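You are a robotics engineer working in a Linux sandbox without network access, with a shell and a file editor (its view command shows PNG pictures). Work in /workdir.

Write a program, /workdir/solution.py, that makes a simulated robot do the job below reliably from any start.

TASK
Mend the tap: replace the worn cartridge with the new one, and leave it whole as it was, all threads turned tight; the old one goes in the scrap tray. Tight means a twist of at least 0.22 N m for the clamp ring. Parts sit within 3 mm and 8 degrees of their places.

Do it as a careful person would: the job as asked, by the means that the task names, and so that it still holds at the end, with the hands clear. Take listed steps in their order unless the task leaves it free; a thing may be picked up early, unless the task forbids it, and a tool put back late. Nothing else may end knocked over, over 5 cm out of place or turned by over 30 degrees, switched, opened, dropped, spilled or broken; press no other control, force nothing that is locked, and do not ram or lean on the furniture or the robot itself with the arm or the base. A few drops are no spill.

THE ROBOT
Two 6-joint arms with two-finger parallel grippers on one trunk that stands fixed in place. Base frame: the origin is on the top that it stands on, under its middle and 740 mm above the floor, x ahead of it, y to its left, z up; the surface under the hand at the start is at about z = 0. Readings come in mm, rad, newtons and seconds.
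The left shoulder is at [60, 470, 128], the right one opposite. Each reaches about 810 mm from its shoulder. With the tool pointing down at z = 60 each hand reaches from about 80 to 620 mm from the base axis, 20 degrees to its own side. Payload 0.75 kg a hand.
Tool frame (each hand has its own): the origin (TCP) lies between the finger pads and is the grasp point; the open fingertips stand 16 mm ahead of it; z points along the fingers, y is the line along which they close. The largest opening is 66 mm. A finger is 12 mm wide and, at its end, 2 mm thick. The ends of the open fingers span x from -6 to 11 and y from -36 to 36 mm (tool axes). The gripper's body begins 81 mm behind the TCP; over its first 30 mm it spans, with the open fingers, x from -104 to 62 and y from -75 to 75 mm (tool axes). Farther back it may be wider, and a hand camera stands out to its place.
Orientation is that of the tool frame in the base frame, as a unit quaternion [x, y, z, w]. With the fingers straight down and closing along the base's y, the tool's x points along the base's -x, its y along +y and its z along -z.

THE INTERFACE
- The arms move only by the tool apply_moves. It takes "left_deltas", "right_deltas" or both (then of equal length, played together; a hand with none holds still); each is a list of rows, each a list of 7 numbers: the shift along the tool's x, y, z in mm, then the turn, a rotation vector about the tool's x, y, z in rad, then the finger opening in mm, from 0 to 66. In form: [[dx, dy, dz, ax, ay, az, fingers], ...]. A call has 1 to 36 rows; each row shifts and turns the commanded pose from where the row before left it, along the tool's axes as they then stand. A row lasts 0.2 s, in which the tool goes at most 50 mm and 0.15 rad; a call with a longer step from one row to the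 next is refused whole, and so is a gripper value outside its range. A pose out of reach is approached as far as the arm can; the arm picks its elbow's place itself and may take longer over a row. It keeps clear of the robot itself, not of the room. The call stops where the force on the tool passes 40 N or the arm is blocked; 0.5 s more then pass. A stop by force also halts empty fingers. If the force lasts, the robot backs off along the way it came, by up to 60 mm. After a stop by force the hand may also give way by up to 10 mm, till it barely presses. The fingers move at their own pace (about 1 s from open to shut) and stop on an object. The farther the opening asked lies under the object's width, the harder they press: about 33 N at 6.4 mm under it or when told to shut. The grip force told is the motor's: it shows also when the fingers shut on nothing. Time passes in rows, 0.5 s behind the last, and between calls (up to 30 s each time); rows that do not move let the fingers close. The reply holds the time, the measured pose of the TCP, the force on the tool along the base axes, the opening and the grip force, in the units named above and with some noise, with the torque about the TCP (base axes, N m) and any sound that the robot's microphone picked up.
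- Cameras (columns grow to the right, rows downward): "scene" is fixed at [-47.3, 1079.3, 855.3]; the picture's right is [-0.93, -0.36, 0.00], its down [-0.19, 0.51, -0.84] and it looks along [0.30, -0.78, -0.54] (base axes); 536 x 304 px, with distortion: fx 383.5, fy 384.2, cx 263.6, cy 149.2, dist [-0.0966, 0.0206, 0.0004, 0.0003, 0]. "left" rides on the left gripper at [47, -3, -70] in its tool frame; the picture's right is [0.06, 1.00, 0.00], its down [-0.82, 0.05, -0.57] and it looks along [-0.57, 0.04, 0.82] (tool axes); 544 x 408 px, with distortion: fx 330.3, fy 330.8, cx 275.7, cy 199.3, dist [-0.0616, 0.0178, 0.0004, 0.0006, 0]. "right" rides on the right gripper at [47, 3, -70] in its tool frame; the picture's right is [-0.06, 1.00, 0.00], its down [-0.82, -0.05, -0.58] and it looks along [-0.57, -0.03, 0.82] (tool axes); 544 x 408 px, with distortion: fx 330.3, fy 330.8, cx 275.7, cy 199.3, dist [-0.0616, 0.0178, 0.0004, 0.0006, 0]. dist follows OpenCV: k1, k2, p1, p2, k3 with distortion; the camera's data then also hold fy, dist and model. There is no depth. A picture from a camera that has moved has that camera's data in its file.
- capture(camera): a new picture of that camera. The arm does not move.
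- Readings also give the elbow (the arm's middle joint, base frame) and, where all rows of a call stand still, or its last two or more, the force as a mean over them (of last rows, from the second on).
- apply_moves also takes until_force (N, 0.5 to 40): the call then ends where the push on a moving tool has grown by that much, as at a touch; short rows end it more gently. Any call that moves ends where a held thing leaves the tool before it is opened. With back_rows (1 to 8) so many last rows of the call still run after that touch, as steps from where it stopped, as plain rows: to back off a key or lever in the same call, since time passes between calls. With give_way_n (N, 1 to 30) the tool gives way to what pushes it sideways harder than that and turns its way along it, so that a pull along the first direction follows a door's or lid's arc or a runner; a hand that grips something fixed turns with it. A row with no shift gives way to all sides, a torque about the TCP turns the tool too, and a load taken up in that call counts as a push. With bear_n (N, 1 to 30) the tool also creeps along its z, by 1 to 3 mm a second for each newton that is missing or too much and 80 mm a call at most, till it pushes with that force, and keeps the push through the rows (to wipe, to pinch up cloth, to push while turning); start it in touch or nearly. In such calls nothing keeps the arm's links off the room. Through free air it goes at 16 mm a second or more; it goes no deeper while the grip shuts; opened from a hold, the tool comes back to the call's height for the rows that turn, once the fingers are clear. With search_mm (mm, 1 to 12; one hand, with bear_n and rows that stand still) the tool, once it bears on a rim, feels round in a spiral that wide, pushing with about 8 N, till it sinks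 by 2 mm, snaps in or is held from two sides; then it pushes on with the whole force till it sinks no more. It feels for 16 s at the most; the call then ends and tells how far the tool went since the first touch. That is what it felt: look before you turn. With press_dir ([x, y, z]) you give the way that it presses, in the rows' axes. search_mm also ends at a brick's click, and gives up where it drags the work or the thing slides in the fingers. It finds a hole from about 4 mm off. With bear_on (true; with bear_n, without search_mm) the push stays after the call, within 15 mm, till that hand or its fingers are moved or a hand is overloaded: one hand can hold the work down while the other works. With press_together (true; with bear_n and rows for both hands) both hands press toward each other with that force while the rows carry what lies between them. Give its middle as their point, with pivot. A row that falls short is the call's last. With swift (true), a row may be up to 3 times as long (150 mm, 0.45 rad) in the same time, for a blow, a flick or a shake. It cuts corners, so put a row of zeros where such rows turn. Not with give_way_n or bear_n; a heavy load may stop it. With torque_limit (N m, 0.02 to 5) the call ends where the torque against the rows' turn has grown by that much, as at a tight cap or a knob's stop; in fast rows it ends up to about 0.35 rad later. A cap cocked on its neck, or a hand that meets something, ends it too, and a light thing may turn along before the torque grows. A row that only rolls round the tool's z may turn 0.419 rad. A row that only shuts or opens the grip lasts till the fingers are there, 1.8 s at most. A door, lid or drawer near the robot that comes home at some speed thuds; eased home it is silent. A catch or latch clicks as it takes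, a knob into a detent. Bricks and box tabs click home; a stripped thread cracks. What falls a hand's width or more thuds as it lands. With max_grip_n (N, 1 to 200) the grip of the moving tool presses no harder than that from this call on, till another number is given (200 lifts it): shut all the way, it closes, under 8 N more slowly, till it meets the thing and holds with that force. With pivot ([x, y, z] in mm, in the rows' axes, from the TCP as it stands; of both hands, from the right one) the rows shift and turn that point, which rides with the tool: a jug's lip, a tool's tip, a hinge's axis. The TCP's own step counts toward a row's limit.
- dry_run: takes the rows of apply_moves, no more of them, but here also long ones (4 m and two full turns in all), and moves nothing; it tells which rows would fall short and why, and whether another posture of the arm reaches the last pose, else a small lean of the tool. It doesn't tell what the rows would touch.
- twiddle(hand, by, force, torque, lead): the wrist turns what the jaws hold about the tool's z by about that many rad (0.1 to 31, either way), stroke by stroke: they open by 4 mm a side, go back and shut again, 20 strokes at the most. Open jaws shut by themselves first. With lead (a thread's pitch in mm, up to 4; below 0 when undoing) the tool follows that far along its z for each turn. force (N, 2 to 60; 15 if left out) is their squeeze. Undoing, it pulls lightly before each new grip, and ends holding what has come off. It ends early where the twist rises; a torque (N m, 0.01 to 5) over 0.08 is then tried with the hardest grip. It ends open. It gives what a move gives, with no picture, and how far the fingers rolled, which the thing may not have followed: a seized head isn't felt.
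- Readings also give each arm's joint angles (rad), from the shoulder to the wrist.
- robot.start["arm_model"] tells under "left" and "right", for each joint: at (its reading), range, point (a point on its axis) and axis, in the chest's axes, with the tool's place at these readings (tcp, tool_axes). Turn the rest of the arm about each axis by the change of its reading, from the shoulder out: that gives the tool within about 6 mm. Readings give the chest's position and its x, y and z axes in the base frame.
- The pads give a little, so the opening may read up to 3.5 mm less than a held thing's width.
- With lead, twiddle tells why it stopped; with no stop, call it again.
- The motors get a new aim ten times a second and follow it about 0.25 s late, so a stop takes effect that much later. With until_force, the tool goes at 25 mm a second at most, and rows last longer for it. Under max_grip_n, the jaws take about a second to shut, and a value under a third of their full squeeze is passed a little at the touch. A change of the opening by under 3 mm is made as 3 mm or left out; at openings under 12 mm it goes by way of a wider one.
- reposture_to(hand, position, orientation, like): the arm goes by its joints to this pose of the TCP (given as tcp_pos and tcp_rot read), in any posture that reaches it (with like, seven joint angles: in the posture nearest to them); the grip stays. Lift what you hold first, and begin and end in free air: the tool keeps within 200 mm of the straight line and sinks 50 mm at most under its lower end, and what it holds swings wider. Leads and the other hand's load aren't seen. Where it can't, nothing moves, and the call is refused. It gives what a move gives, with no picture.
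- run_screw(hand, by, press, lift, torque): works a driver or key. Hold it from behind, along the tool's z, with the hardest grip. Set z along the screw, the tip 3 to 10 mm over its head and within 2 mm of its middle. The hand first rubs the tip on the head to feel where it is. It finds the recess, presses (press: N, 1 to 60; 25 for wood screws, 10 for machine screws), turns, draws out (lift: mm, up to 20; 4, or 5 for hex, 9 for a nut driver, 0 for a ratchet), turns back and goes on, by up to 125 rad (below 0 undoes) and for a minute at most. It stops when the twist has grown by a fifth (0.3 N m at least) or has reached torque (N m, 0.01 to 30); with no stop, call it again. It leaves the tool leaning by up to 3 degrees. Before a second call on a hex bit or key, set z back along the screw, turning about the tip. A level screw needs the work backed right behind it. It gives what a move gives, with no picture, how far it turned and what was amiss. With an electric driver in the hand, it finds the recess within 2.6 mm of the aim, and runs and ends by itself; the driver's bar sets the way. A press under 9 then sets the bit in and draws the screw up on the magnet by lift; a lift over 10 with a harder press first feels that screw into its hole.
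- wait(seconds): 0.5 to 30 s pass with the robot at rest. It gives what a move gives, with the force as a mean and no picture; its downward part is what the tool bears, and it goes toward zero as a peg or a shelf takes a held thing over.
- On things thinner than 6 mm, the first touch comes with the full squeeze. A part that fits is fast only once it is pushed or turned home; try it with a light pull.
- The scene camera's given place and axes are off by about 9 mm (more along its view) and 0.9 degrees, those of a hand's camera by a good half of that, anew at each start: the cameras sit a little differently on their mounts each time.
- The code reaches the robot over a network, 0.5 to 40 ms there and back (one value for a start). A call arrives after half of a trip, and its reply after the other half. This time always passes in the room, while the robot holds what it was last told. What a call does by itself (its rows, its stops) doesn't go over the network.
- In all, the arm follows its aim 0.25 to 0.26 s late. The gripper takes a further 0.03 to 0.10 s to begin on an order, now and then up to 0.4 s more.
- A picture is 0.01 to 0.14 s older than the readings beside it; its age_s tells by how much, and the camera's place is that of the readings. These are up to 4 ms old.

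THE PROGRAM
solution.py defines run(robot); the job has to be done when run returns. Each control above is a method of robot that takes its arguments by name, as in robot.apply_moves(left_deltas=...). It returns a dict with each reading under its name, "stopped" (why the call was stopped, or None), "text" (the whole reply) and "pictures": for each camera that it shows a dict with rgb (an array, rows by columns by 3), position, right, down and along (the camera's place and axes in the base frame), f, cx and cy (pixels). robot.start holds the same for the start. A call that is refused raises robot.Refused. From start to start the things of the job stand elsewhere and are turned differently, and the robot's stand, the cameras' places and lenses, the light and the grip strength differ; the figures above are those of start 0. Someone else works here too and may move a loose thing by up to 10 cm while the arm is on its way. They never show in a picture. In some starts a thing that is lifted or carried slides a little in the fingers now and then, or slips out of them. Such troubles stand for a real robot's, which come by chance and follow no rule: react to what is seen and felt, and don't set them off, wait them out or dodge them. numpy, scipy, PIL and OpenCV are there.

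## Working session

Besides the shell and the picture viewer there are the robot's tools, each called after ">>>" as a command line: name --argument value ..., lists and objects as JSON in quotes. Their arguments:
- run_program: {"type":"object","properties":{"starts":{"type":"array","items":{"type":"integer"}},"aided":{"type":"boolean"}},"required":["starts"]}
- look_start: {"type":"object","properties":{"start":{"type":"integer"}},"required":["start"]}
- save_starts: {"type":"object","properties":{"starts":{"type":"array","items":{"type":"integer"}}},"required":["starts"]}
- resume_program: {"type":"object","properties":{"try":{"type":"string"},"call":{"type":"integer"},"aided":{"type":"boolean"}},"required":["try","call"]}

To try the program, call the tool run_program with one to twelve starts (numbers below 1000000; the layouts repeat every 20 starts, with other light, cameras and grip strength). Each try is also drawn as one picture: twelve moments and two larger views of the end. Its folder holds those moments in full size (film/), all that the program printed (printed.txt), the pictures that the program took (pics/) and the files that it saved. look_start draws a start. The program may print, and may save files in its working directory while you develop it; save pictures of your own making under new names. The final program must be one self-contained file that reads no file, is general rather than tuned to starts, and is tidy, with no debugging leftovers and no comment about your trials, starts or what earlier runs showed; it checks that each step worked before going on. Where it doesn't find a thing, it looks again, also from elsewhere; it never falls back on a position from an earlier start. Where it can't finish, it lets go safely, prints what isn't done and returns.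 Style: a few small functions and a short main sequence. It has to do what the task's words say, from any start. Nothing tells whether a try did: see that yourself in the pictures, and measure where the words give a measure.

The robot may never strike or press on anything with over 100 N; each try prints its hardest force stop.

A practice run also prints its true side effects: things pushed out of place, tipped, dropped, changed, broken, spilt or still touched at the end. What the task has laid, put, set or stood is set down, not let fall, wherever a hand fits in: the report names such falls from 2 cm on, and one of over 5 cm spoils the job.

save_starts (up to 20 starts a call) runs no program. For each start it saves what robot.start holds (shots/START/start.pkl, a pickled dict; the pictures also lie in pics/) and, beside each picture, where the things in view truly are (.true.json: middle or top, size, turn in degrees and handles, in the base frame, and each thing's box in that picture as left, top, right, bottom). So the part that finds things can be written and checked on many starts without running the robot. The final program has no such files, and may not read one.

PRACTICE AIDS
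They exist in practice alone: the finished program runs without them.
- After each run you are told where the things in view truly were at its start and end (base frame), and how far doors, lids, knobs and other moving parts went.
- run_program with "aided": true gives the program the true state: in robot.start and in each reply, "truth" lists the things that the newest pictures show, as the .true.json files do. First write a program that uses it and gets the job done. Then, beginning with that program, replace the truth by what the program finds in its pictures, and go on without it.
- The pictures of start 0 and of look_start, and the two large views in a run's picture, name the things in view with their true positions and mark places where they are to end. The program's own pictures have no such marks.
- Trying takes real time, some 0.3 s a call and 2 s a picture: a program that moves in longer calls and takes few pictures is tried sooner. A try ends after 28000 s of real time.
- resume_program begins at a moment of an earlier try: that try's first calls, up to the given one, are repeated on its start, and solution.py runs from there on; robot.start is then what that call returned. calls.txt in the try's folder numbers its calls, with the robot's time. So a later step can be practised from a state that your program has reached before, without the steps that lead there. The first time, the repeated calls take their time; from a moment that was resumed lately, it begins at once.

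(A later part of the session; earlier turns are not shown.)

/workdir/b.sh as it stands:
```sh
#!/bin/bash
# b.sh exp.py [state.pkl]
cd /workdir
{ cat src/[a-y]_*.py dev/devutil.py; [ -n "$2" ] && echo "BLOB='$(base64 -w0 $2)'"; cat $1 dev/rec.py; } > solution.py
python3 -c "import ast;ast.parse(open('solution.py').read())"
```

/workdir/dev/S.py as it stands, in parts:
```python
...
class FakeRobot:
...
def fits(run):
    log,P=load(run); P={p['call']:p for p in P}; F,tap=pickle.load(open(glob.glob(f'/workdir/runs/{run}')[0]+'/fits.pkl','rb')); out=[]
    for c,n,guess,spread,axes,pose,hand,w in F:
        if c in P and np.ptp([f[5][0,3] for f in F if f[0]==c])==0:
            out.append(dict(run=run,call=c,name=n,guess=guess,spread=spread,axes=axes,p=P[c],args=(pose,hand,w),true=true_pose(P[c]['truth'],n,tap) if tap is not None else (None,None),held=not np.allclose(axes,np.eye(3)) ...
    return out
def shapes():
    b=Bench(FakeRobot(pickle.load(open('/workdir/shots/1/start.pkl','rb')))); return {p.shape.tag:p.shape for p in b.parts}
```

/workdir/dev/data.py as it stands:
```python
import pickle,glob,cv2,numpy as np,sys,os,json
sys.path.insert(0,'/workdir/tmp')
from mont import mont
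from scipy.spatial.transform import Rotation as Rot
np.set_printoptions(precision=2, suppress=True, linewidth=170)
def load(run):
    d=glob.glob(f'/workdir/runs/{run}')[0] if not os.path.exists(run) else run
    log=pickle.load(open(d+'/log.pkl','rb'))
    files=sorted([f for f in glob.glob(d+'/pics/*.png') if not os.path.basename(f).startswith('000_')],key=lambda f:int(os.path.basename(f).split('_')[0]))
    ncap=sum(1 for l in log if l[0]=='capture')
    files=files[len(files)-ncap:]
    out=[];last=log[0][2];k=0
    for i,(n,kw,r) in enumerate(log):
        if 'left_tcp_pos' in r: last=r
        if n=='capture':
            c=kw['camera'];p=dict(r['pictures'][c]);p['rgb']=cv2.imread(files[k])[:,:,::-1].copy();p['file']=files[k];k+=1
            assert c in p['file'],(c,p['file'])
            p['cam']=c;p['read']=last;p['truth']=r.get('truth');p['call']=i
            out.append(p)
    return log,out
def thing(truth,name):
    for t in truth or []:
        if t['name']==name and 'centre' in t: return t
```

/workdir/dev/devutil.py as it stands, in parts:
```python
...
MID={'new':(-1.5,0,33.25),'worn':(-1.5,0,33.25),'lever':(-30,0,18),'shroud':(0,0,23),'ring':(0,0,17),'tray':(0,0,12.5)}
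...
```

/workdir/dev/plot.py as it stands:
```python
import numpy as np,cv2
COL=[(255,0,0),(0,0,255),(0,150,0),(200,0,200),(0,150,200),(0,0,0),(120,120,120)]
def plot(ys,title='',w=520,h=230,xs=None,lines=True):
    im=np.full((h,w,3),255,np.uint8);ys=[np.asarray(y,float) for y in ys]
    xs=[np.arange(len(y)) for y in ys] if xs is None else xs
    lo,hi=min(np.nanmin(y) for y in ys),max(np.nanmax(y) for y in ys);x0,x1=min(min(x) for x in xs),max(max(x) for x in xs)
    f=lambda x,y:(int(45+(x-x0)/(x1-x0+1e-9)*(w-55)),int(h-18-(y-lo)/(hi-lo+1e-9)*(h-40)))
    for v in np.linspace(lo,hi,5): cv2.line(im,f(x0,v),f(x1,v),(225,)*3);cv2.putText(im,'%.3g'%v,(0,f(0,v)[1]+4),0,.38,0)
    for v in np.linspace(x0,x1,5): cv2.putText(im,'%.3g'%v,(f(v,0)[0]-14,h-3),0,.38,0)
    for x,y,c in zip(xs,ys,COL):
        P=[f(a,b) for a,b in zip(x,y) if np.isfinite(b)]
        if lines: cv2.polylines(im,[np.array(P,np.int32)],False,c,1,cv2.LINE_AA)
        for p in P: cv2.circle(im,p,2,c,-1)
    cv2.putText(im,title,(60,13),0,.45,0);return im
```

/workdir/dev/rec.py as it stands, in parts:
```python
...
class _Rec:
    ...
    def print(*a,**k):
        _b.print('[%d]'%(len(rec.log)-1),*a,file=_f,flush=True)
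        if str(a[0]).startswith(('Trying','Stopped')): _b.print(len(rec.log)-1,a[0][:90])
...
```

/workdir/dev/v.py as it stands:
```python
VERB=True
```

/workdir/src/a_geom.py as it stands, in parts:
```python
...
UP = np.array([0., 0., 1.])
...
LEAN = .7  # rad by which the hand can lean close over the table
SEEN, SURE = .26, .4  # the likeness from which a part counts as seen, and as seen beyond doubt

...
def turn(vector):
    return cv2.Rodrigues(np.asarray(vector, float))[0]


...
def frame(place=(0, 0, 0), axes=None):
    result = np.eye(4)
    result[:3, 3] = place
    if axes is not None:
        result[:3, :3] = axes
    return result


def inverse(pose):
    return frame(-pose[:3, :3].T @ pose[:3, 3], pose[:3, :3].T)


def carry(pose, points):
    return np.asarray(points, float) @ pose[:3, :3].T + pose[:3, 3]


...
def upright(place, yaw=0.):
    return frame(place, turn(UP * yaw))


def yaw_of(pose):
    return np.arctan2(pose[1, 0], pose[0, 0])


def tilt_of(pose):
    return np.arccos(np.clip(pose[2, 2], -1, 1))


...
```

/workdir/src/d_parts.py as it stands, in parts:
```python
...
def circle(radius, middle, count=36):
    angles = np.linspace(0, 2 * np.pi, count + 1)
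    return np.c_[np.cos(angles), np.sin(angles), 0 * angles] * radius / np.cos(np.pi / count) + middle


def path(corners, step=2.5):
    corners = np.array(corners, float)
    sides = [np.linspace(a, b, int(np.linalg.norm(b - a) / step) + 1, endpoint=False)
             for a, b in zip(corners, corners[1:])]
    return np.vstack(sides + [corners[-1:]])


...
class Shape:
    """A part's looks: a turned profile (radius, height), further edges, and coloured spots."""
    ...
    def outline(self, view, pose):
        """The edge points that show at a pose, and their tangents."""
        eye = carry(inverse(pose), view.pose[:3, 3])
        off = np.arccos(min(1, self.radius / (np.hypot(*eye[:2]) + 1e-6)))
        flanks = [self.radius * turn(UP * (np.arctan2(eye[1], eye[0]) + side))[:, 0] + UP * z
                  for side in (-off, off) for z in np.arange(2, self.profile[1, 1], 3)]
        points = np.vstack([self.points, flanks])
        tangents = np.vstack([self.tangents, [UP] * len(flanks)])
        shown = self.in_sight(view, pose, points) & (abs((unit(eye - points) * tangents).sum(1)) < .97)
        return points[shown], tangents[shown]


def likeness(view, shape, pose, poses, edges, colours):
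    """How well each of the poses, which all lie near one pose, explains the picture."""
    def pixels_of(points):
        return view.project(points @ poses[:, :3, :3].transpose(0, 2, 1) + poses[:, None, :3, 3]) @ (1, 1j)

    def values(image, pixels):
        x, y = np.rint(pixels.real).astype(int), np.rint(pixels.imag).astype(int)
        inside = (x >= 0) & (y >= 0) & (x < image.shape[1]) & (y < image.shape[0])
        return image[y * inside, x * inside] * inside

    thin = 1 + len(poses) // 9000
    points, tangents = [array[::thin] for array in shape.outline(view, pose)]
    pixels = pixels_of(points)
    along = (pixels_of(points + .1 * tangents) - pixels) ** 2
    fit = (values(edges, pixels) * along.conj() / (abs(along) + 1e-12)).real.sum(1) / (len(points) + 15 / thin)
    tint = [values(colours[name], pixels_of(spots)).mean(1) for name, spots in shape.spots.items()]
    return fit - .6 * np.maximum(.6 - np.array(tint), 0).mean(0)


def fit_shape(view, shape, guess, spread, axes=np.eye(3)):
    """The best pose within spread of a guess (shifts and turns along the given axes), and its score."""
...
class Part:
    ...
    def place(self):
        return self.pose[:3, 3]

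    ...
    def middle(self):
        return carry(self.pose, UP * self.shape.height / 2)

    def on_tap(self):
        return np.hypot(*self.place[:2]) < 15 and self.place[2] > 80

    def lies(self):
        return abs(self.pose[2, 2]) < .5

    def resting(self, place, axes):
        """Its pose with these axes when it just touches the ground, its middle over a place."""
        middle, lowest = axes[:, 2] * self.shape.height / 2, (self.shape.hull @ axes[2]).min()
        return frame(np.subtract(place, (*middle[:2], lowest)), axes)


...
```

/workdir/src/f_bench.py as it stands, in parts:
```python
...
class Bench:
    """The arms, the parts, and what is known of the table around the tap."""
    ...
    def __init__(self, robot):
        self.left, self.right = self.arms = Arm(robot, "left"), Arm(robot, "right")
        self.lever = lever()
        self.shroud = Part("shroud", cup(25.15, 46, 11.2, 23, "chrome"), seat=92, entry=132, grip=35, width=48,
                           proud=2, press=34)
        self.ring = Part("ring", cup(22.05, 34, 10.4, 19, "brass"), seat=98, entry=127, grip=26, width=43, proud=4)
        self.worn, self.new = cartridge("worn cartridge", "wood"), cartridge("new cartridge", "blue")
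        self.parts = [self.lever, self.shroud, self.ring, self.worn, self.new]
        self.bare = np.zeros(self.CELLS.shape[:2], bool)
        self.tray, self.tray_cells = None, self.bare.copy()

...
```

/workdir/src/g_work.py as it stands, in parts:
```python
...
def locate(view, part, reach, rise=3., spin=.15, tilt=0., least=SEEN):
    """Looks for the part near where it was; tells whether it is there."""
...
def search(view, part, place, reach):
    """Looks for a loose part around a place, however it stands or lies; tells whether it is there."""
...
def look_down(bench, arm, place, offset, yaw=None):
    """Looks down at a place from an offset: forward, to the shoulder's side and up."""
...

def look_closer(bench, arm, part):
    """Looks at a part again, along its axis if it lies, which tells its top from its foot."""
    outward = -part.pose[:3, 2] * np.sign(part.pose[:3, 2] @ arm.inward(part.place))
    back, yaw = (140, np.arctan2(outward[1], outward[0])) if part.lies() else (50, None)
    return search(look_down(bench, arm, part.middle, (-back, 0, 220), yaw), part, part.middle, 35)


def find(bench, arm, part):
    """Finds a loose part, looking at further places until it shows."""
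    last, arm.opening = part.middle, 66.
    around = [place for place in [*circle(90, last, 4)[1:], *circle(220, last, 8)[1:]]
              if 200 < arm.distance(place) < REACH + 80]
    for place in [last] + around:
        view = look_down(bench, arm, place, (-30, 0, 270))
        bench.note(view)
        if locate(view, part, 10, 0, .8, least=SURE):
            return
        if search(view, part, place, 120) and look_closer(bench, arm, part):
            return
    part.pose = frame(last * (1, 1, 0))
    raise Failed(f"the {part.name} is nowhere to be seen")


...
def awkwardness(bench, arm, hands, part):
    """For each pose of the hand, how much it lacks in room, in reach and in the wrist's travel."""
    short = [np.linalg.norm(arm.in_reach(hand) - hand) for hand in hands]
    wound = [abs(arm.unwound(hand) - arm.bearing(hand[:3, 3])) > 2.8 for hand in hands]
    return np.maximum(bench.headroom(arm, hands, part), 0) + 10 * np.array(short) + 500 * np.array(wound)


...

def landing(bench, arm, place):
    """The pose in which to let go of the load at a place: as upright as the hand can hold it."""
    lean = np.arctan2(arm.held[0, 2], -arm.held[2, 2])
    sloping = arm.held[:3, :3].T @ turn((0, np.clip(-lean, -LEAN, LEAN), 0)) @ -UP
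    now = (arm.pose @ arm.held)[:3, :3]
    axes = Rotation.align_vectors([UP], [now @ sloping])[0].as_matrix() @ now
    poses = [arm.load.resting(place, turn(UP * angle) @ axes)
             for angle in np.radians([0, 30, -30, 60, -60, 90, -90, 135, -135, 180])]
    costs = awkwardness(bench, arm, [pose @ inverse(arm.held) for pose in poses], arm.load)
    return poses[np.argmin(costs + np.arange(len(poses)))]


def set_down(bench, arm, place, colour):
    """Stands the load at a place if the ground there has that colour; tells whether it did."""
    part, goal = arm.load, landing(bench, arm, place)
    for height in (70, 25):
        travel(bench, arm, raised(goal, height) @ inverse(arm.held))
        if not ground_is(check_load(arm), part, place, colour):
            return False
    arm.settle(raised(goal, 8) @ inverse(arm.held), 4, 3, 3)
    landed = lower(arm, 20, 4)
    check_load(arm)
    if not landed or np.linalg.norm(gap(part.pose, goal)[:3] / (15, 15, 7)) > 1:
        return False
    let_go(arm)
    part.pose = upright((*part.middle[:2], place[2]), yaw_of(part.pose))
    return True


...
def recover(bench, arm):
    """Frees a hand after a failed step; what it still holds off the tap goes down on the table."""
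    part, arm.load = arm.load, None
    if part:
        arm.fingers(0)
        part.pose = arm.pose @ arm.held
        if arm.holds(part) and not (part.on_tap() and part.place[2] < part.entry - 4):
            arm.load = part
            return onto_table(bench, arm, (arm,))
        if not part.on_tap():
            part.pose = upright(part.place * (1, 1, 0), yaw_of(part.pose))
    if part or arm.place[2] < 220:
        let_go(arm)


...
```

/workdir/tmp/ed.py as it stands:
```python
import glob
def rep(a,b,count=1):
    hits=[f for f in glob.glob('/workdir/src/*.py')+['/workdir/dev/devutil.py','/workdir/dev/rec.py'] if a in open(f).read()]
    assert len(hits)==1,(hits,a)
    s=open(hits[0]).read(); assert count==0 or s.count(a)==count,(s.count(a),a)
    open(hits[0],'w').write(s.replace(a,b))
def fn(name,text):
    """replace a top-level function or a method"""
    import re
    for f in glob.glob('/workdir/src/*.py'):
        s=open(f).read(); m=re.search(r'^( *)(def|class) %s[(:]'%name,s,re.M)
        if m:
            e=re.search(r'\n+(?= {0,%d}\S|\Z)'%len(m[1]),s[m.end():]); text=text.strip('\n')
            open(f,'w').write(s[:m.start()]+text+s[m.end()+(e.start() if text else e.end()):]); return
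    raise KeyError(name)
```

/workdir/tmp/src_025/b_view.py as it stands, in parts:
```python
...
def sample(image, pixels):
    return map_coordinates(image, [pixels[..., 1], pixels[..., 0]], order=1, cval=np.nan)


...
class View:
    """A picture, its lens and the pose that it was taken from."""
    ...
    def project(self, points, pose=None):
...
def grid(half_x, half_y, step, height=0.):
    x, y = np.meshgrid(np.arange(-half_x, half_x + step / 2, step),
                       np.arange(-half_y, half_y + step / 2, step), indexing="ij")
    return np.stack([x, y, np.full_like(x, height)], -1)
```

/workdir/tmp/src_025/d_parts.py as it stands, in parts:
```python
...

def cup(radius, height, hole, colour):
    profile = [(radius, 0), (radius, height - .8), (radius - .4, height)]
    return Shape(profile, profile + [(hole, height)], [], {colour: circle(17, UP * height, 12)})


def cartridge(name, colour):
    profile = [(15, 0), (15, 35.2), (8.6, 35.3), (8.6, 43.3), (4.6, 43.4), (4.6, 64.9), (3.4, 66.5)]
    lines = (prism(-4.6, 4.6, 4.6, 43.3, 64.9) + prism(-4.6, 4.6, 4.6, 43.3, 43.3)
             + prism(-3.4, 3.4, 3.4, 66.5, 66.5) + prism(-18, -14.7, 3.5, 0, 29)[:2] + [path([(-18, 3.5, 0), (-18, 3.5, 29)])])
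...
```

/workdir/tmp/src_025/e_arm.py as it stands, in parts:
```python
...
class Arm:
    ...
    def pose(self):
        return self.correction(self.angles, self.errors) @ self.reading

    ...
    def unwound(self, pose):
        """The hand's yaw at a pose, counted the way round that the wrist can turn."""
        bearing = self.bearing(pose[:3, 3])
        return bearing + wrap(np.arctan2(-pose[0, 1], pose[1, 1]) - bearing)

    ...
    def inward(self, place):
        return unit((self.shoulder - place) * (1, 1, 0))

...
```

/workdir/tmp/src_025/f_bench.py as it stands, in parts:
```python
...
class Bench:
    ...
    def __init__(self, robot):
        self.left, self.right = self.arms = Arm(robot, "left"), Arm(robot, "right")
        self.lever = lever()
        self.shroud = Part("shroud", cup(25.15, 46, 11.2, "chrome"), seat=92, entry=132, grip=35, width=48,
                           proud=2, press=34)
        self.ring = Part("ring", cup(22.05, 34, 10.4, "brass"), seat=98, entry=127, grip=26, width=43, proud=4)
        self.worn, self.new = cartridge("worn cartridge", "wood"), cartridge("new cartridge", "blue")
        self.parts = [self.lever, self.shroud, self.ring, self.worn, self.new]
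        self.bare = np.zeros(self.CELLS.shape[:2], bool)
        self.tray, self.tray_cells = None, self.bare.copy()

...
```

View /workdir/tmp/a.png

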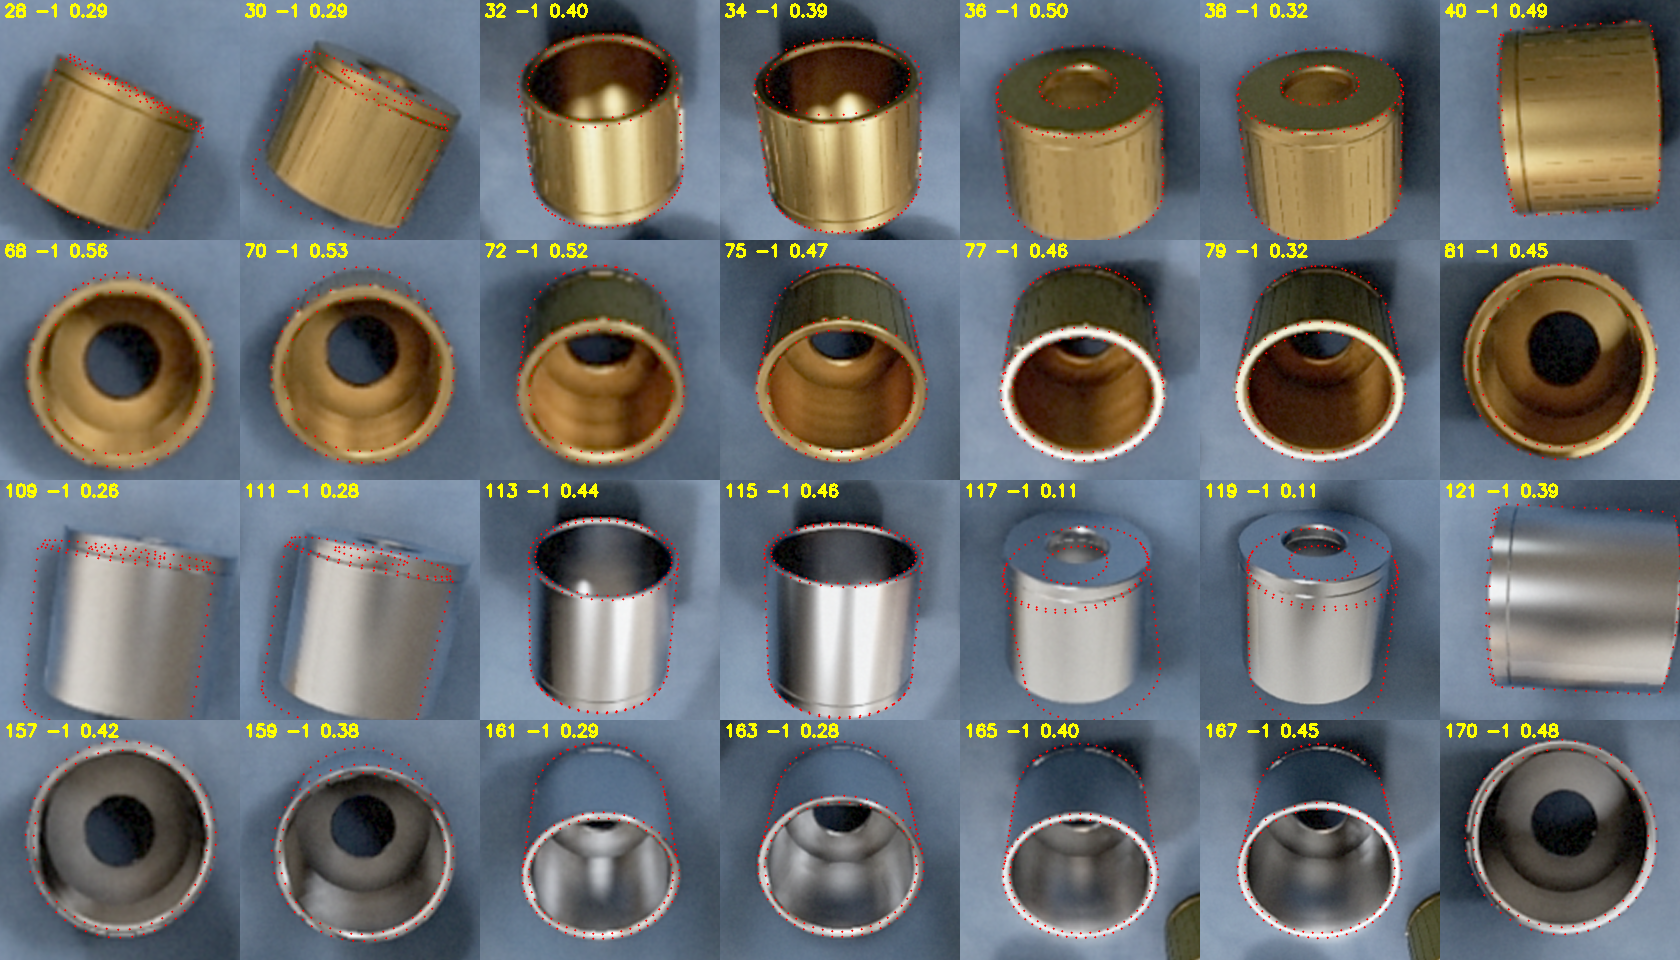

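```bash
cd /workdir/tmp && cat > e35.py <<'E'
from ed import *
fn('cup','''
def cup(radius, height, hole, colour):
    profile = [(radius - SLIM[0], 0), (radius - SLIM[0], height - 4.5), (radius, height - 4), (radius, height - .8),
               (radius - .4, height)]
    rims = profile[:1] + profile[3:] + [(hole, height), (radius - SLIM[1], 0)]
    spots = [circle(17, UP * height, 12)] + [circle(radius - 3, UP * z * height, 20) for z in (.2, .45, .7)]
    return Shape(profile, rims, [], {colour: np.vstack(spots)})
''')
rep('cup(25.15, 46, 11.2, 23, "chrome")','cup(25.15, 46, 11.2, "chrome")')
rep('cup(22.05, 34, 10.4, 19, "brass")','cup(22.05, 34, 10.4, "brass")')
rep('''        off = np.arccos(min(1, self.radius / (np.hypot(*eye[:2]) + 1e-6)))
        flanks = [self.radius * turn(UP * (np.arctan2(eye[1], eye[0]) + side))[:, 0] + UP * z
                  for side in (-off, off) for z in np.arange(2, self.profile[1, 1], 3)]''','''        radius, height = self.profile[1]
        off = np.arccos(min(1, radius / (np.hypot(*eye[:2]) + 1e-6)))
        flanks = [radius * turn(UP * (np.arctan2(eye[1], eye[0]) + side))[:, 0] + UP * z
                  for side in (-off, off) for z in np.arange(2, height, 3)]''')
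rep('''    tint = [values(colours[name], pixels_of(spots)).mean(1) for name, spots in shape.spots.items()]''',
'''    tint = [values(colours[name], pixels_of(spots[np.argsort(spots @ pose[2, :3])[-13:]])).mean(1)
            for name, spots in shape.spots.items()]  # the uppermost spots, as the others mirror the table''')
E
python3 e35.py; cd ..; cat > tmp/t23.py <<'E'
import sys;sys.path.insert(0,'/workdir/dev')
import S
from S import *
from multiprocessing import Pool
cv2.setNumThreads(1)
F=[f for r in ('025_start127','025_start130','025_start133') for f in fits(r) if f['name'] in('ring','shroud') and f['spread'][0]<50][::2]
G=[f for f in fits('028_start128') if f['spread'][0]==8 and f['spread'][2]==0]
def job(sl):
    S.SLIM=sl; SH=shapes(); out=str(sl)
    for name in ('ring','shroud'):
        E=[];sc=[]
        for f in F:
            if f['name']==name:
                v=View(f['p'],*f['args']); pose,s=fit_shape(v,SH[name],f['guess'],f['spread'],f['axes'])
                if s>.2:
                    sc.append(s)
                    if f['true'][0] is not None: E.append(carry(pose,MID[name])-carry(f['true'][0],MID[name]))
        g=[fit_shape(View(f['p'],*f['args']),SH[name],f['guess'],f['spread'],f['axes'])[1] for f in G if f['name']==name]
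        out+='\n  %s n%d score %.3f min %.2f err %s sd %s max %s tumbled %.3f %s'%(name,len(sc),np.mean(sc),min(sc),np.mean(E,0),np.std(E,0),abs(np.array(E)).max(0),np.mean(g),np.array(g))
    return out
with Pool(2) as p:
    for l in p.imap(job,[(0,3),(.4,3),(.7,3),(1,3),(.7,2.5),(.7,3.5)]): print(l)
E
OMP_NUM_THREADS=1 python3 tmp/t23.py
```

```text
(0, 3)
  ring n24 score 0.549 min 0.48 err [-0.12  0.05  0.16] sd [1.06 0.72 0.53] max [2.3  1.6  0.98] tumbled 0.488 [0.42 0.44 0.4  0.39 0.52 0.51 0.49 0.56 0.54 0.56 0.55 0.51 0.45 0.49]
  shroud n28 score 0.515 min 0.39 err [0.27 0.18 0.06] sd [1.02 0.45 0.45] max [2.91 1.29 0.91] tumbled 0.410 [0.32 0.4  0.41 0.4  0.4  0.46 0.39 0.45 0.39 0.38 0.42 0.39 0.4  0.51]
(0.4, 3)
  ring n24 score 0.538 min 0.47 err [-0.29  0.03  0.32] sd [1.06 0.64 0.57] max [2.29 1.45 1.42] tumbled 0.470 [0.41 0.46 0.43 0.4  0.52 0.52 0.49 0.54 0.55 0.53 0.43 0.45 0.43 0.41]
  shroud n28 score 0.497 min 0.41 err [-0.05  0.16  0.3 ] sd [1.1  0.45 0.46] max [2.95 1.35 1.07] tumbled 0.429 [0.33 0.44 0.44 0.44 0.43 0.5  0.43 0.46 0.37 0.47 0.44 0.37 0.41 0.48]
(0.7, 3)
  ring n24 score 0.530 min 0.47 err [-0.44 -0.02  0.37] sd [1.09 0.63 0.56] max [2.3  1.38 1.22] tumbled 0.442 [0.41 0.45 0.44 0.39 0.49 0.48 0.47 0.47 0.5  0.49 0.38 0.42 0.36 0.45]
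  shroud n28 score 0.474 min 0.39 err [-0.22  0.18  0.42] sd [1.07 0.48 0.46] max [2.65 1.52 1.17] tumbled 0.421 [0.32 0.42 0.44 0.44 0.44 0.47 0.45 0.44 0.4  0.41 0.4  0.38 0.43 0.45]
(1, 3)
  ring n24 score 0.518 min 0.46 err [-0.51  0.02  0.41] sd [1.16 0.71 0.59] max [2.29 1.71 1.35] tumbled 0.432 [0.4  0.45 0.43 0.37 0.47 0.45 0.47 0.42 0.43 0.44 0.41 0.43 0.41 0.47]
  shroud n28 score 0.456 min 0.36 err [-0.42  0.2   0.57] sd [1.21 0.45 0.56] max [2.91 1.37 1.77] tumbled 0.408 [0.34 0.39 0.42 0.43 0.45 0.45 0.44 0.42 0.44 0.38 0.31 0.37 0.41 0.47]
(0.7, 2.5)
  ring n24 score 0.530 min 0.46 err [-0.44  0.02  0.38] sd [1.09 0.63 0.56] max [2.3  1.39 1.23] tumbled 0.454 [0.42 0.45 0.47 0.43 0.49 0.48 0.48 0.44 0.46 0.46 0.42 0.46 0.46 0.43]
  shroud n28 score 0.475 min 0.40 err [-0.24  0.17  0.42] sd [1.13 0.48 0.52] max [2.65 1.54 1.35] tumbled 0.428 [0.32 0.42 0.43 0.48 0.44 0.47 0.44 0.43 0.42 0.45 0.43 0.36 0.44 0.46]
(0.7, 3.5)
  ring n24 score 0.531 min 0.46 err [-0.41  0.    0.36] sd [1.13 0.61 0.58] max [2.3  1.41 1.22] tumbled 0.431 [0.41 0.46 0.45 0.4  0.49 0.48 0.47 0.41 0.41 0.49 0.44 0.39 0.36 0.37]
  shroud n28 score 0.475 min 0.39 err [-0.24  0.17  0.43] sd [1.08 0.47 0.5 ] max [2.65 1.52 1.25] tumbled 0.393 [0.32 0.42 0.45 0.44 0.44 0.46 0.44 0.33 0.35 0.35 0.35 0.39 0.38 0.36]
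```

```bash
cd /workdir/tmp && cat > e36.py <<'E'
from ed import *
fn('cup','''
def cup(radius, height, hole, colour):
    profile = [(radius, 0), (radius, height - .8), (radius - .4, height)]
    spots = [circle(17, UP * height, 12)] + [circle(radius - 3, UP * z * height, 20) for z in (.2, .45, .7)]
    return Shape(profile, profile + [(hole, height), (radius - 3, 0)], [], {colour: np.vstack(spots)})
''')
rep('''        radius, height = self.profile[1]
        off = np.arccos(min(1, radius / (np.hypot(*eye[:2]) + 1e-6)))
        flanks = [radius * turn(UP * (np.arctan2(eye[1], eye[0]) + side))[:, 0] + UP * z
                  for side in (-off, off) for z in np.arange(2, height, 3)]''','''        off = np.arccos(min(1, self.radius / (np.hypot(*eye[:2]) + 1e-6)))
        flanks = [self.radius * turn(UP * (np.arctan2(eye[1], eye[0]) + side))[:, 0] + UP * z
                  for side in (-off, off) for z in np.arange(2, self.profile[1, 1], 3)]''')
E
python3 e36.py; cd ..; cat > tmp/t24.py <<'E'
import sys;sys.path.insert(0,'/workdir/dev')
import S
from S import *
from multiprocessing import Pool
cv2.setNumThreads(1)
b=Bench(FakeRobot(pickle.load(open('/workdir/shots/1/start.pkl','rb')))); parts={p.shape.tag:p for p in b.parts}
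F={f['call']:f for f in fits('028_start128')}; D=pickle.load(open('runs/028_start128/data.pkl','rb'))
def job(d):
    c,n,tag,P=d; f=F[c]; v=View(f['p'],*f['args']); part=parts[n]; part.pose=P; place=part.middle*(1,1,0)+(5,-7,0)
    guesses=[part.resting(place, turn(UP * yaw) @ turn((0, tilt, 0))) for tilt in np.radians(part.tilts) for yaw in np.arange(4) * np.pi / 2]
    fs=[fit_shape(v,part.shape,g,(35,35,0,0,0,.9)) for g in guesses[3:9]]
    pose,s=max(fs,key=lambda f:f[1]+.08*abs(f[0][2,2]))
    h=[]
    for z in (0,part.shape.height):
        px=v.project(carry(pose,circle(15.5,UP*z))); h+=[np.median(sample(v.green,px)/(sample(v.red,px)+1)),np.median(sample(v.blue,px)/(sample(v.red,px)+1))]
    px=v.project(carry(pose,UP*part.shape.height/2)+UP*part.shape.radius+grid(6,6,2.)); h+=[np.median(sample(v.green,px)/(sample(v.red,px)+1)),np.median(sample(v.blue,px)/(sample(v.red,px)+1))]
    return '%d %s %s %s right %.1f hue %s eye z %.0f'%(c,n,tag,np.array([x[1] for x in fs]),pose[:3,2]@P[:3,2],np.array(h),carry(inverse(pose),v.pose[:3,3])[2])
with Pool(2) as p:
    for l in p.imap(job,D): print(l)
E
OMP_NUM_THREADS=1 python3 tmp/t24.py
```

```text
28 ring lying [0.29 0.49 0.37 0.43 0.42 0.29] right -1.0 hue [0.99 0.98 0.73 0.34 0.73 0.34] eye z -11
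30 ring lying [0.27 0.54 0.33 0.45 0.34 0.28] right -1.0 hue [1.09 1.12 0.72 0.32 0.73 0.32] eye z -24
32 ring lying [0.22 0.38 0.32 0.4  0.25 0.24] right 1.0 hue [0.33 0.09 0.77 0.38 0.89 0.56] eye z -128
34 ring lying [0.19 0.36 0.23 0.4  0.23 0.23] right 1.0 hue [0.36 0.16 0.74 0.34 0.75 0.36] eye z -74
36 ring lying [0.27 0.48 0.3  0.53 0.26 0.3 ] right 1.0 hue [0.74 0.35 0.96 0.36 0.73 0.33] eye z 158
38 ring lying [0.23 0.45 0.26 0.52 0.26 0.24] right 1.0 hue [0.74 0.34 0.98 0.44 0.72 0.32] eye z 109
40 ring lying [0.22 0.5  0.29 0.49 0.28 0.25] right -1.0 hue [0.72 0.3  0.72 0.32 0.74 0.34] eye z 19
68 ring inverted [0.55 0.29 0.3  0.3  0.3  0.59] right 1.0 hue [0.63 0.21 0.55 0.11 1.04 1.51] eye z -244
70 ring inverted [0.53 0.31 0.29 0.31 0.3  0.56] right 1.0 hue [0.6  0.2  0.64 0.23 0.64 0.27] eye z -191
72 ring inverted [0.48 0.29 0.32 0.26 0.2  0.57] right 1.0 hue [0.54 0.14 0.85 0.42 0.53 0.11] eye z -226
75 ring inverted [0.37 0.24 0.28 0.25 0.22 0.56] right 1.0 hue [0.47 0.09 0.79 0.36 0.51 0.1 ] eye z -126
77 ring inverted [0.43 0.33 0.32 0.3  0.3  0.57] right 1.0 hue [0.46 0.09 0.89 0.35 0.41 0.08] eye z -178
79 ring inverted [0.45 0.24 0.28 0.24 0.19 0.48] right 1.0 hue [0.38 0.08 0.85 0.33 0.31 0.07] eye z -123
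81 ring inverted [0.5  0.34 0.31 0.38 0.25 0.52] right 1.0 hue [0.52 0.1  0.5  0.09 0.41 0.12] eye z -139
109 shroud lying [0.23 0.37 0.46 0.33 0.46 0.25] right 0.0 hue [0.98 0.98 1.3  1.7  0.94 0.88] eye z 16
111 shroud lying [0.21 0.46 0.4  0.41 0.42 0.25] right -1.0 hue [1.33 1.8  0.96 0.9  0.94 0.88] eye z -18
113 shroud lying [0.19 0.32 0.26 0.42 0.18 0.27] right 1.0 hue [0.98 1.17 0.95 0.9  0.97 0.94] eye z -122
115 shroud lying [0.2  0.31 0.3  0.4  0.3  0.22] right 1.0 hue [0.91 1.03 0.96 0.91 1.   1.  ] eye z -70
117 shroud lying [0.22 0.34 0.3  0.41 0.26 0.22] right 1.0 hue [0.98 0.94 1.42 1.98 0.98 0.94] eye z 164
119 shroud lying [0.18 0.38 0.28 0.46 0.28 0.2 ] right 1.0 hue [0.98 0.94 1.4  1.98 0.98 0.94] eye z 114
121 shroud lying [0.18 0.41 0.3  0.39 0.27 0.22] right -1.0 hue [0.96 0.94 0.93 0.85 0.93 0.88] eye z 19
157 shroud inverted [0.41 0.28 0.28 0.25 0.29 0.47] right 1.0 hue [0.87 0.74 0.87 0.74 1.06 1.52] eye z -231
159 shroud inverted [0.35 0.25 0.28 0.23 0.28 0.4 ] right 1.0 hue [0.89 0.81 0.89 0.76 0.92 0.86] eye z -175
161 shroud inverted [0.44 0.3  0.34 0.19 0.22 0.46] right 1.0 hue [1.   1.03 1.4  1.95 1.02 1.09] eye z -170
163 shroud inverted [0.4  0.31 0.34 0.24 0.26 0.43] right 1.0 hue [1.   1.02 1.06 1.2  0.99 1.02] eye z -140
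165 shroud inverted [0.45 0.27 0.31 0.33 0.37 0.49] right 1.0 hue [0.94 0.89 1.41 2.01 1.   1.06] eye z -169
167 shroud inverted [0.43 0.24 0.25 0.29 0.3  0.4 ] right -1.0 hue [1.38 1.94 0.96 0.92 0.99 0.98] eye z 168
170 shroud inverted [0.46 0.29 0.28 0.31 0.25 0.51] right 1.0 hue [0.87 0.75 0.88 0.78 0.84 0.74] eye z -153
```

```bash
cd /workdir; sed -i 's/for l in p.imap(job,.*/for l in p.imap(job,[0]): print(l)/' tmp/t23.py; for k in 2 3; do sed -i "s/    return Shape(profile, profile + .*/    return Shape(profile, profile + [(radius - 3, 0)] + $k * [(hole, height)], [], {colour: np.vstack(spots)})/" src/d_parts.py; OMP_NUM_THREADS=1 python3 tmp/t23.py; OMP_NUM_THREADS=1 python3 tmp/t24.py | sed 's/hue.*//; s/  */ /g' | paste - -; done
```

```text
0
  ring n24 score 0.538 min 0.46 err [-0.13  0.04  0.21] sd [1.07 0.71 0.53] max [2.3  1.61 1.1 ] tumbled 0.484 [0.4  0.43 0.4  0.4  0.5  0.52 0.5  0.56 0.54 0.56 0.52 0.51 0.45 0.49]
  shroud n28 score 0.505 min 0.38 err [0.29 0.18 0.05] sd [1.02 0.44 0.48] max [2.95 1.24 0.98] tumbled 0.415 [0.32 0.37 0.42 0.4  0.4  0.47 0.39 0.45 0.39 0.46 0.42 0.39 0.4  0.52]
28 ring lying [0.29 0.49 0.37 0.4 0.42 0.29] right -1.0 	30 ring lying [0.26 0.54 0.33 0.44 0.44 0.28] right -1.0 
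32 ring lying [0.19 0.34 0.32 0.4 0.16 0.24] right 1.0 	34 ring lying [0.17 0.32 0.23 0.4 0.24 0.22] right 1.0 
36 ring lying [0.25 0.48 0.29 0.5 0.18 0.29] right 1.0 	38 ring lying [0.2 0.45 0.25 0.52 0.25 0.25] right 1.0 
40 ring lying [0.2 0.5 0.32 0.49 0.28 0.26] right -1.0 	68 ring inverted [0.53 0.27 0.3 0.34 0.35 0.59] right 1.0 
70 ring inverted [0.48 0.3 0.28 0.35 0.33 0.56] right 1.0 	72 ring inverted [0.43 0.3 0.32 0.27 0.29 0.57] right 1.0 
75 ring inverted [0.33 0.28 0.27 0.23 0.17 0.55] right 1.0 	77 ring inverted [0.37 0.32 0.38 0.3 0.31 0.56] right 1.0 
79 ring inverted [0.38 0.25 0.28 0.25 0.23 0.51] right 1.0 	81 ring inverted [0.45 0.41 0.28 0.38 0.32 0.53] right 1.0 
109 shroud lying [0.22 0.37 0.46 0.32 0.46 0.26] right 0.0 	111 shroud lying [0.2 0.46 0.39 0.38 0.43 0.24] right -1.0 
113 shroud lying [0.17 0.25 0.26 0.42 0.18 0.24] right 1.0 	115 shroud lying [0.18 0.27 0.25 0.39 0.18 0.23] right 1.0 
117 shroud lying [0.19 0.34 0.23 0.4 0.28 0.24] right 1.0 	119 shroud lying [0.17 0.38 0.3 0.47 0.28 0.2 ] right 1.0 
121 shroud lying [0.18 0.41 0.36 0.39 0.27 0.23] right -1.0 	157 shroud inverted [0.39 0.28 0.28 0.26 0.28 0.47] right 1.0 
159 shroud inverted [0.33 0.25 0.28 0.26 0.32 0.39] right 1.0 	161 shroud inverted [0.38 0.3 0.34 0.2 0.23 0.47] right 1.0 
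163 shroud inverted [0.35 0.31 0.34 0.23 0.31 0.43] right 1.0 	165 shroud inverted [0.42 0.27 0.37 0.38 0.37 0.49] right 1.0 
167 shroud inverted [0.37 0.27 0.27 0.29 0.3 0.4 ] right 1.0 	170 shroud inverted [0.43 0.29 0.24 0.31 0.26 0.51] right 1.0 
0
  ring n24 score 0.534 min 0.44 err [-0.14  0.05  0.22] sd [1.05 0.71 0.56] max [2.37 1.54 1.15] tumbled 0.483 [0.39 0.41 0.4  0.4  0.49 0.52 0.49 0.56 0.54 0.56 0.55 0.51 0.46 0.49]
  shroud n28 score 0.499 min 0.40 err [0.31 0.22 0.04] sd [1.02 0.41 0.5 ] max [2.96 1.28 1.16] tumbled 0.417 [0.35 0.36 0.41 0.4  0.4  0.49 0.39 0.45 0.39 0.46 0.42 0.39 0.4  0.52]
28 ring lying [0.29 0.49 0.37 0.39 0.46 0.29] right -1.0 	30 ring lying [0.23 0.54 0.33 0.42 0.47 0.28] right -1.0 
32 ring lying [0.18 0.31 0.31 0.4 0.46 0.23] right 0.0 	34 ring lying [0.15 0.3 0.23 0.4 0.15 0.22] right 1.0 
36 ring lying [0.25 0.48 0.32 0.48 0.18 0.3 ] right 1.0 	38 ring lying [0.18 0.45 0.27 0.51 0.26 0.24] right 1.0 
40 ring lying [0.21 0.5 0.32 0.5 0.28 0.26] right -1.0 	68 ring inverted [0.5 0.28 0.3 0.35 0.37 0.58] right 1.0 
70 ring inverted [0.45 0.31 0.31 0.38 0.36 0.55] right 1.0 	72 ring inverted [0.38 0.29 0.32 0.18 0.31 0.57] right 1.0 
75 ring inverted [0.23 0.28 0.27 0.31 0.18 0.56] right 1.0 	77 ring inverted [0.33 0.35 0.42 0.3 0.31 0.6 ] right 1.0 
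79 ring inverted [0.33 0.26 0.28 0.24 0.23 0.49] right 1.0 	81 ring inverted [0.43 0.2 0.3 0.37 0.34 0.52] right 1.0 
109 shroud lying [0.21 0.37 0.46 0.35 0.46 0.24] right 0.0 	111 shroud lying [0.19 0.46 0.4 0.37 0.42 0.26] right -1.0 
113 shroud lying [0.18 0.23 0.29 0.41 0.18 0.24] right 1.0 	115 shroud lying [0.18 0.25 0.26 0.4 0.16 0.22] right 1.0 
117 shroud lying [0.18 0.34 0.25 0.4 0.28 0.25] right 1.0 	119 shroud lying [0.17 0.38 0.32 0.49 0.33 0.2 ] right 1.0 
121 shroud lying [0.16 0.41 0.4 0.39 0.27 0.22] right -1.0 	157 shroud inverted [0.37 0.28 0.28 0.25 0.28 0.46] right 1.0 
159 shroud inverted [0.33 0.25 0.28 0.27 0.36 0.41] right 1.0 	161 shroud inverted [0.33 0.3 0.34 0.37 0.19 0.47] right 1.0 
163 shroud inverted [0.31 0.31 0.34 0.24 0.34 0.42] right 1.0 	165 shroud inverted [0.41 0.18 0.41 0.26 0.37 0.49] right 1.0 
167 shroud inverted [0.33 0.2 0.29 0.29 0.29 0.4 ] right 1.0 	170 shroud inverted [0.42 0.29 0.22 0.31 0.21 0.52] right 1.0 
```

```bash
cd /workdir/tmp && cat > e37.py <<'E'
from ed import *
fn('cup','''
def cup(radius, height, hole, colour):
    profile = [(radius, 0), (radius, height - .8), (radius - .4, height)]
    openings = [(radius - 3, .1)] + 2 * [(hole, height - .1)]
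    spots = [circle(17, UP * height, 12)] + [circle(radius - 3, UP * z * height, 20) for z in (.2, .45, .7)]
    return Shape(profile, profile + openings, [], {colour: np.vstack(spots)})
''')
fn('look_closer','''
def look_closer(bench, arm, part):
    """Looks at a part again, along its axis if it lies, which tells its top from its foot."""
    x, y, _ = -part.pose[:3, 2] * np.sign(part.pose[:3, 2] @ arm.inward(part.place))
    view = look_down(bench, arm, part.middle, (-100, 0, 160), np.arctan2(y, x) if part.lies() else None)
    return search(view, part, part.middle, 35)
''')
rep("        if locate(view, part, 10, 0, .8, least=SURE):","        if tilt_of(part.pose) < .01 and locate(view, part, 10, 0, .8, least=SURE):")
fn('landing','''
def landing(bench, arm, place):
    """The pose in which to let go of the load at a place: as upright as the hand can hold it."""
    lean = np.arctan2(arm.held[0, 2], -arm.held[2, 2])
    tilt = turn(arm.held[1, :3] * (np.clip(lean, -LEAN, LEAN) - lean))
    poses = [arm.load.resting(place, turn(UP * yaw) @ tilt) for yaw in np.radians(range(0, 360, 30))]
    hands = [pose @ inverse(arm.held) for pose in poses]
    spins = np.array([abs(arm.unwound(hand) - arm.unwound(arm.pose)) for hand in hands])
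    return poses[np.argmin(awkwardness(bench, arm, hands, arm.load) + 3 * spins)]
''')
rep("    part.pose = upright((*part.middle[:2], place[2]), yaw_of(part.pose))\n","    part.pose = frame((*part.place[:2], goal[2, 3]), goal[:3, :3])\n")
rep('''        if not part.on_tap():
            part.pose = upright(part.place * (1, 1, 0), yaw_of(part.pose))
''','')
rep("SEEN, SURE = .26, .4 ","SEEN, SURE = .26, .35 ")
E
python3 e37.py; cd ..; OMP_NUM_THREADS=1 python3 tmp/t23.py; OMP_NUM_THREADS=1 python3 tmp/t24.py | sed 's/hue.*//; s/  */ /g' | paste - -; ./b.sh dev/v.py runs/028_start128/keep_442.pkl; tail -3 runs/028_start128/calls.txt | cut -c1-150
```

```text
0
  ring n24 score 0.533 min 0.45 err [-0.14  0.07  0.23] sd [1.06 0.73 0.52] max [2.36 1.61 1.08] tumbled 0.496 [0.46 0.48 0.41 0.39 0.51 0.52 0.5  0.56 0.54 0.56 0.56 0.5  0.46 0.49]
  shroud n28 score 0.502 min 0.39 err [0.29 0.17 0.07] sd [1.01 0.46 0.48] max [2.94 1.36 0.86] tumbled 0.424 [0.36 0.46 0.42 0.41 0.41 0.48 0.39 0.45 0.39 0.46 0.42 0.4  0.38 0.51]
28 ring lying [0.29 0.49 0.37 0.47 0.43 0.29] right -1.0 	30 ring lying [0.25 0.54 0.28 0.47 0.33 0.27] right -1.0 
32 ring lying [0.19 0.34 0.32 0.41 0.25 0.23] right 1.0 	34 ring lying [0.16 0.32 0.24 0.39 0.24 0.23] right 1.0 
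36 ring lying [0.25 0.48 0.3 0.5 0.27 0.3 ] right 1.0 	38 ring lying [0.19 0.45 0.24 0.52 0.26 0.24] right 1.0 
40 ring lying [0.19 0.49 0.26 0.5 0.29 0.26] right 1.0 	68 ring inverted [0.52 0.31 0.24 0.25 0.25 0.59] right 1.0 
70 ring inverted [0.48 0.3 0.29 0.29 0.26 0.56] right 1.0 	72 ring inverted [0.42 0.29 0.32 0.22 0.24 0.57] right 1.0 
75 ring inverted [0.31 0.27 0.28 0.24 0.19 0.56] right 1.0 	77 ring inverted [0.38 0.3 0.29 0.31 0.31 0.56] right 1.0 
79 ring inverted [0.39 0.25 0.28 0.28 0.22 0.46] right 1.0 	81 ring inverted [0.45 0.24 0.22 0.3 0.27 0.53] right 1.0 
109 shroud lying [0.21 0.38 0.46 0.37 0.46 0.25] right 0.0 	111 shroud lying [0.2 0.49 0.39 0.46 0.41 0.24] right -1.0 
113 shroud lying [0.18 0.25 0.27 0.42 0.27 0.25] right 1.0 	115 shroud lying [0.17 0.26 0.3 0.41 0.22 0.25] right 1.0 
117 shroud lying [0.18 0.34 0.26 0.4 0.29 0.25] right 1.0 	119 shroud lying [0.17 0.39 0.27 0.48 0.27 0.22] right 1.0 
121 shroud lying [0.16 0.41 0.22 0.39 0.27 0.22] right -1.0 	157 shroud inverted [0.39 0.27 0.28 0.25 0.28 0.47] right 1.0 
159 shroud inverted [0.34 0.27 0.24 0.21 0.25 0.39] right 1.0 	161 shroud inverted [0.38 0.3 0.34 0.25 0.23 0.46] right 1.0 
163 shroud inverted [0.34 0.31 0.34 0.27 0.25 0.41] right 1.0 	165 shroud inverted [0.42 0.31 0.27 0.33 0.38 0.49] right 1.0 
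167 shroud inverted [0.37 0.26 0.26 0.29 0.29 0.4 ] right 1.0 	170 shroud inverted [0.43 0.29 0.27 0.31 0.26 0.51] right 1.0 
440 628.3 s apply_moves
441 629.2 s apply_moves
442 629.2 s capture
```

```bash
cd /workdir/tmp && cat > e38.py <<'E'
from ed import *
fn('look_closer','''
def look_closer(bench, arm, part):
    """Looks at a part again; along its axis if it lies, which tells its top from its foot."""
    for _ in range(3):
        axis = part.pose[:3, 2]
        x, y, _ = -axis * np.sign(axis @ arm.inward(part.place))
        view = look_down(bench, arm, part.middle, (-100, 0, 160), np.arctan2(y, x) if part.lies() else None)
        if not search(view, part, part.middle, 35):
            break
        if abs(axis @ part.pose[:3, 2]) > .9:
            return True
    return False
''')
E
python3 e38.py; cd ..; ./b.sh dev/v.py runs/028_start128/keep_442.pkl
```

```text
(no output)
```

>>> resume_program --try "028_start128" --call 442 --aided true

```text
start 128: the program ran to its end; ended at 1227 s after 290 calls; force stops 0; side effects: none; picture: runs/029_start128/film.png
truly, at the start (base frame, mm): new cartridge middle [285.0, -36.0, 33.0], turned 162.0 degrees; tap lever middle [220.0, 100.0, 157.0], turned -90.0 degrees; chrome shroud middle [250.0, 100.0, 115.0], turned -90.0 degrees; scrap tray top [137.0, -86.0, 4.0], turned 25.0 degrees; leaflet middle [480.0, 394.0, 133.0], turned -82.0 degrees; scrap tray middle [137.0, -86.0, 13.0], turned 25.0 degrees
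truly, at the end (base frame, mm): tap lever middle [220.0, 100.0, 157.0], turned -90.0 degrees; chrome shroud middle [250.0, 100.0, 115.0], turned 147.0 degrees; worn cartridge middle [136.0, -87.0, 37.0], turned -68.0 degrees; scrap tray top [137.0, -86.0, 4.0], turned 25.0 degrees; scrap tray middle [137.0, -86.0, 13.0], turned 25.0 degrees; leaflet middle [523.0, 402.0, 133.0], turned -75.0 degrees
7 Trying again: the ring is no longer where it was.
```

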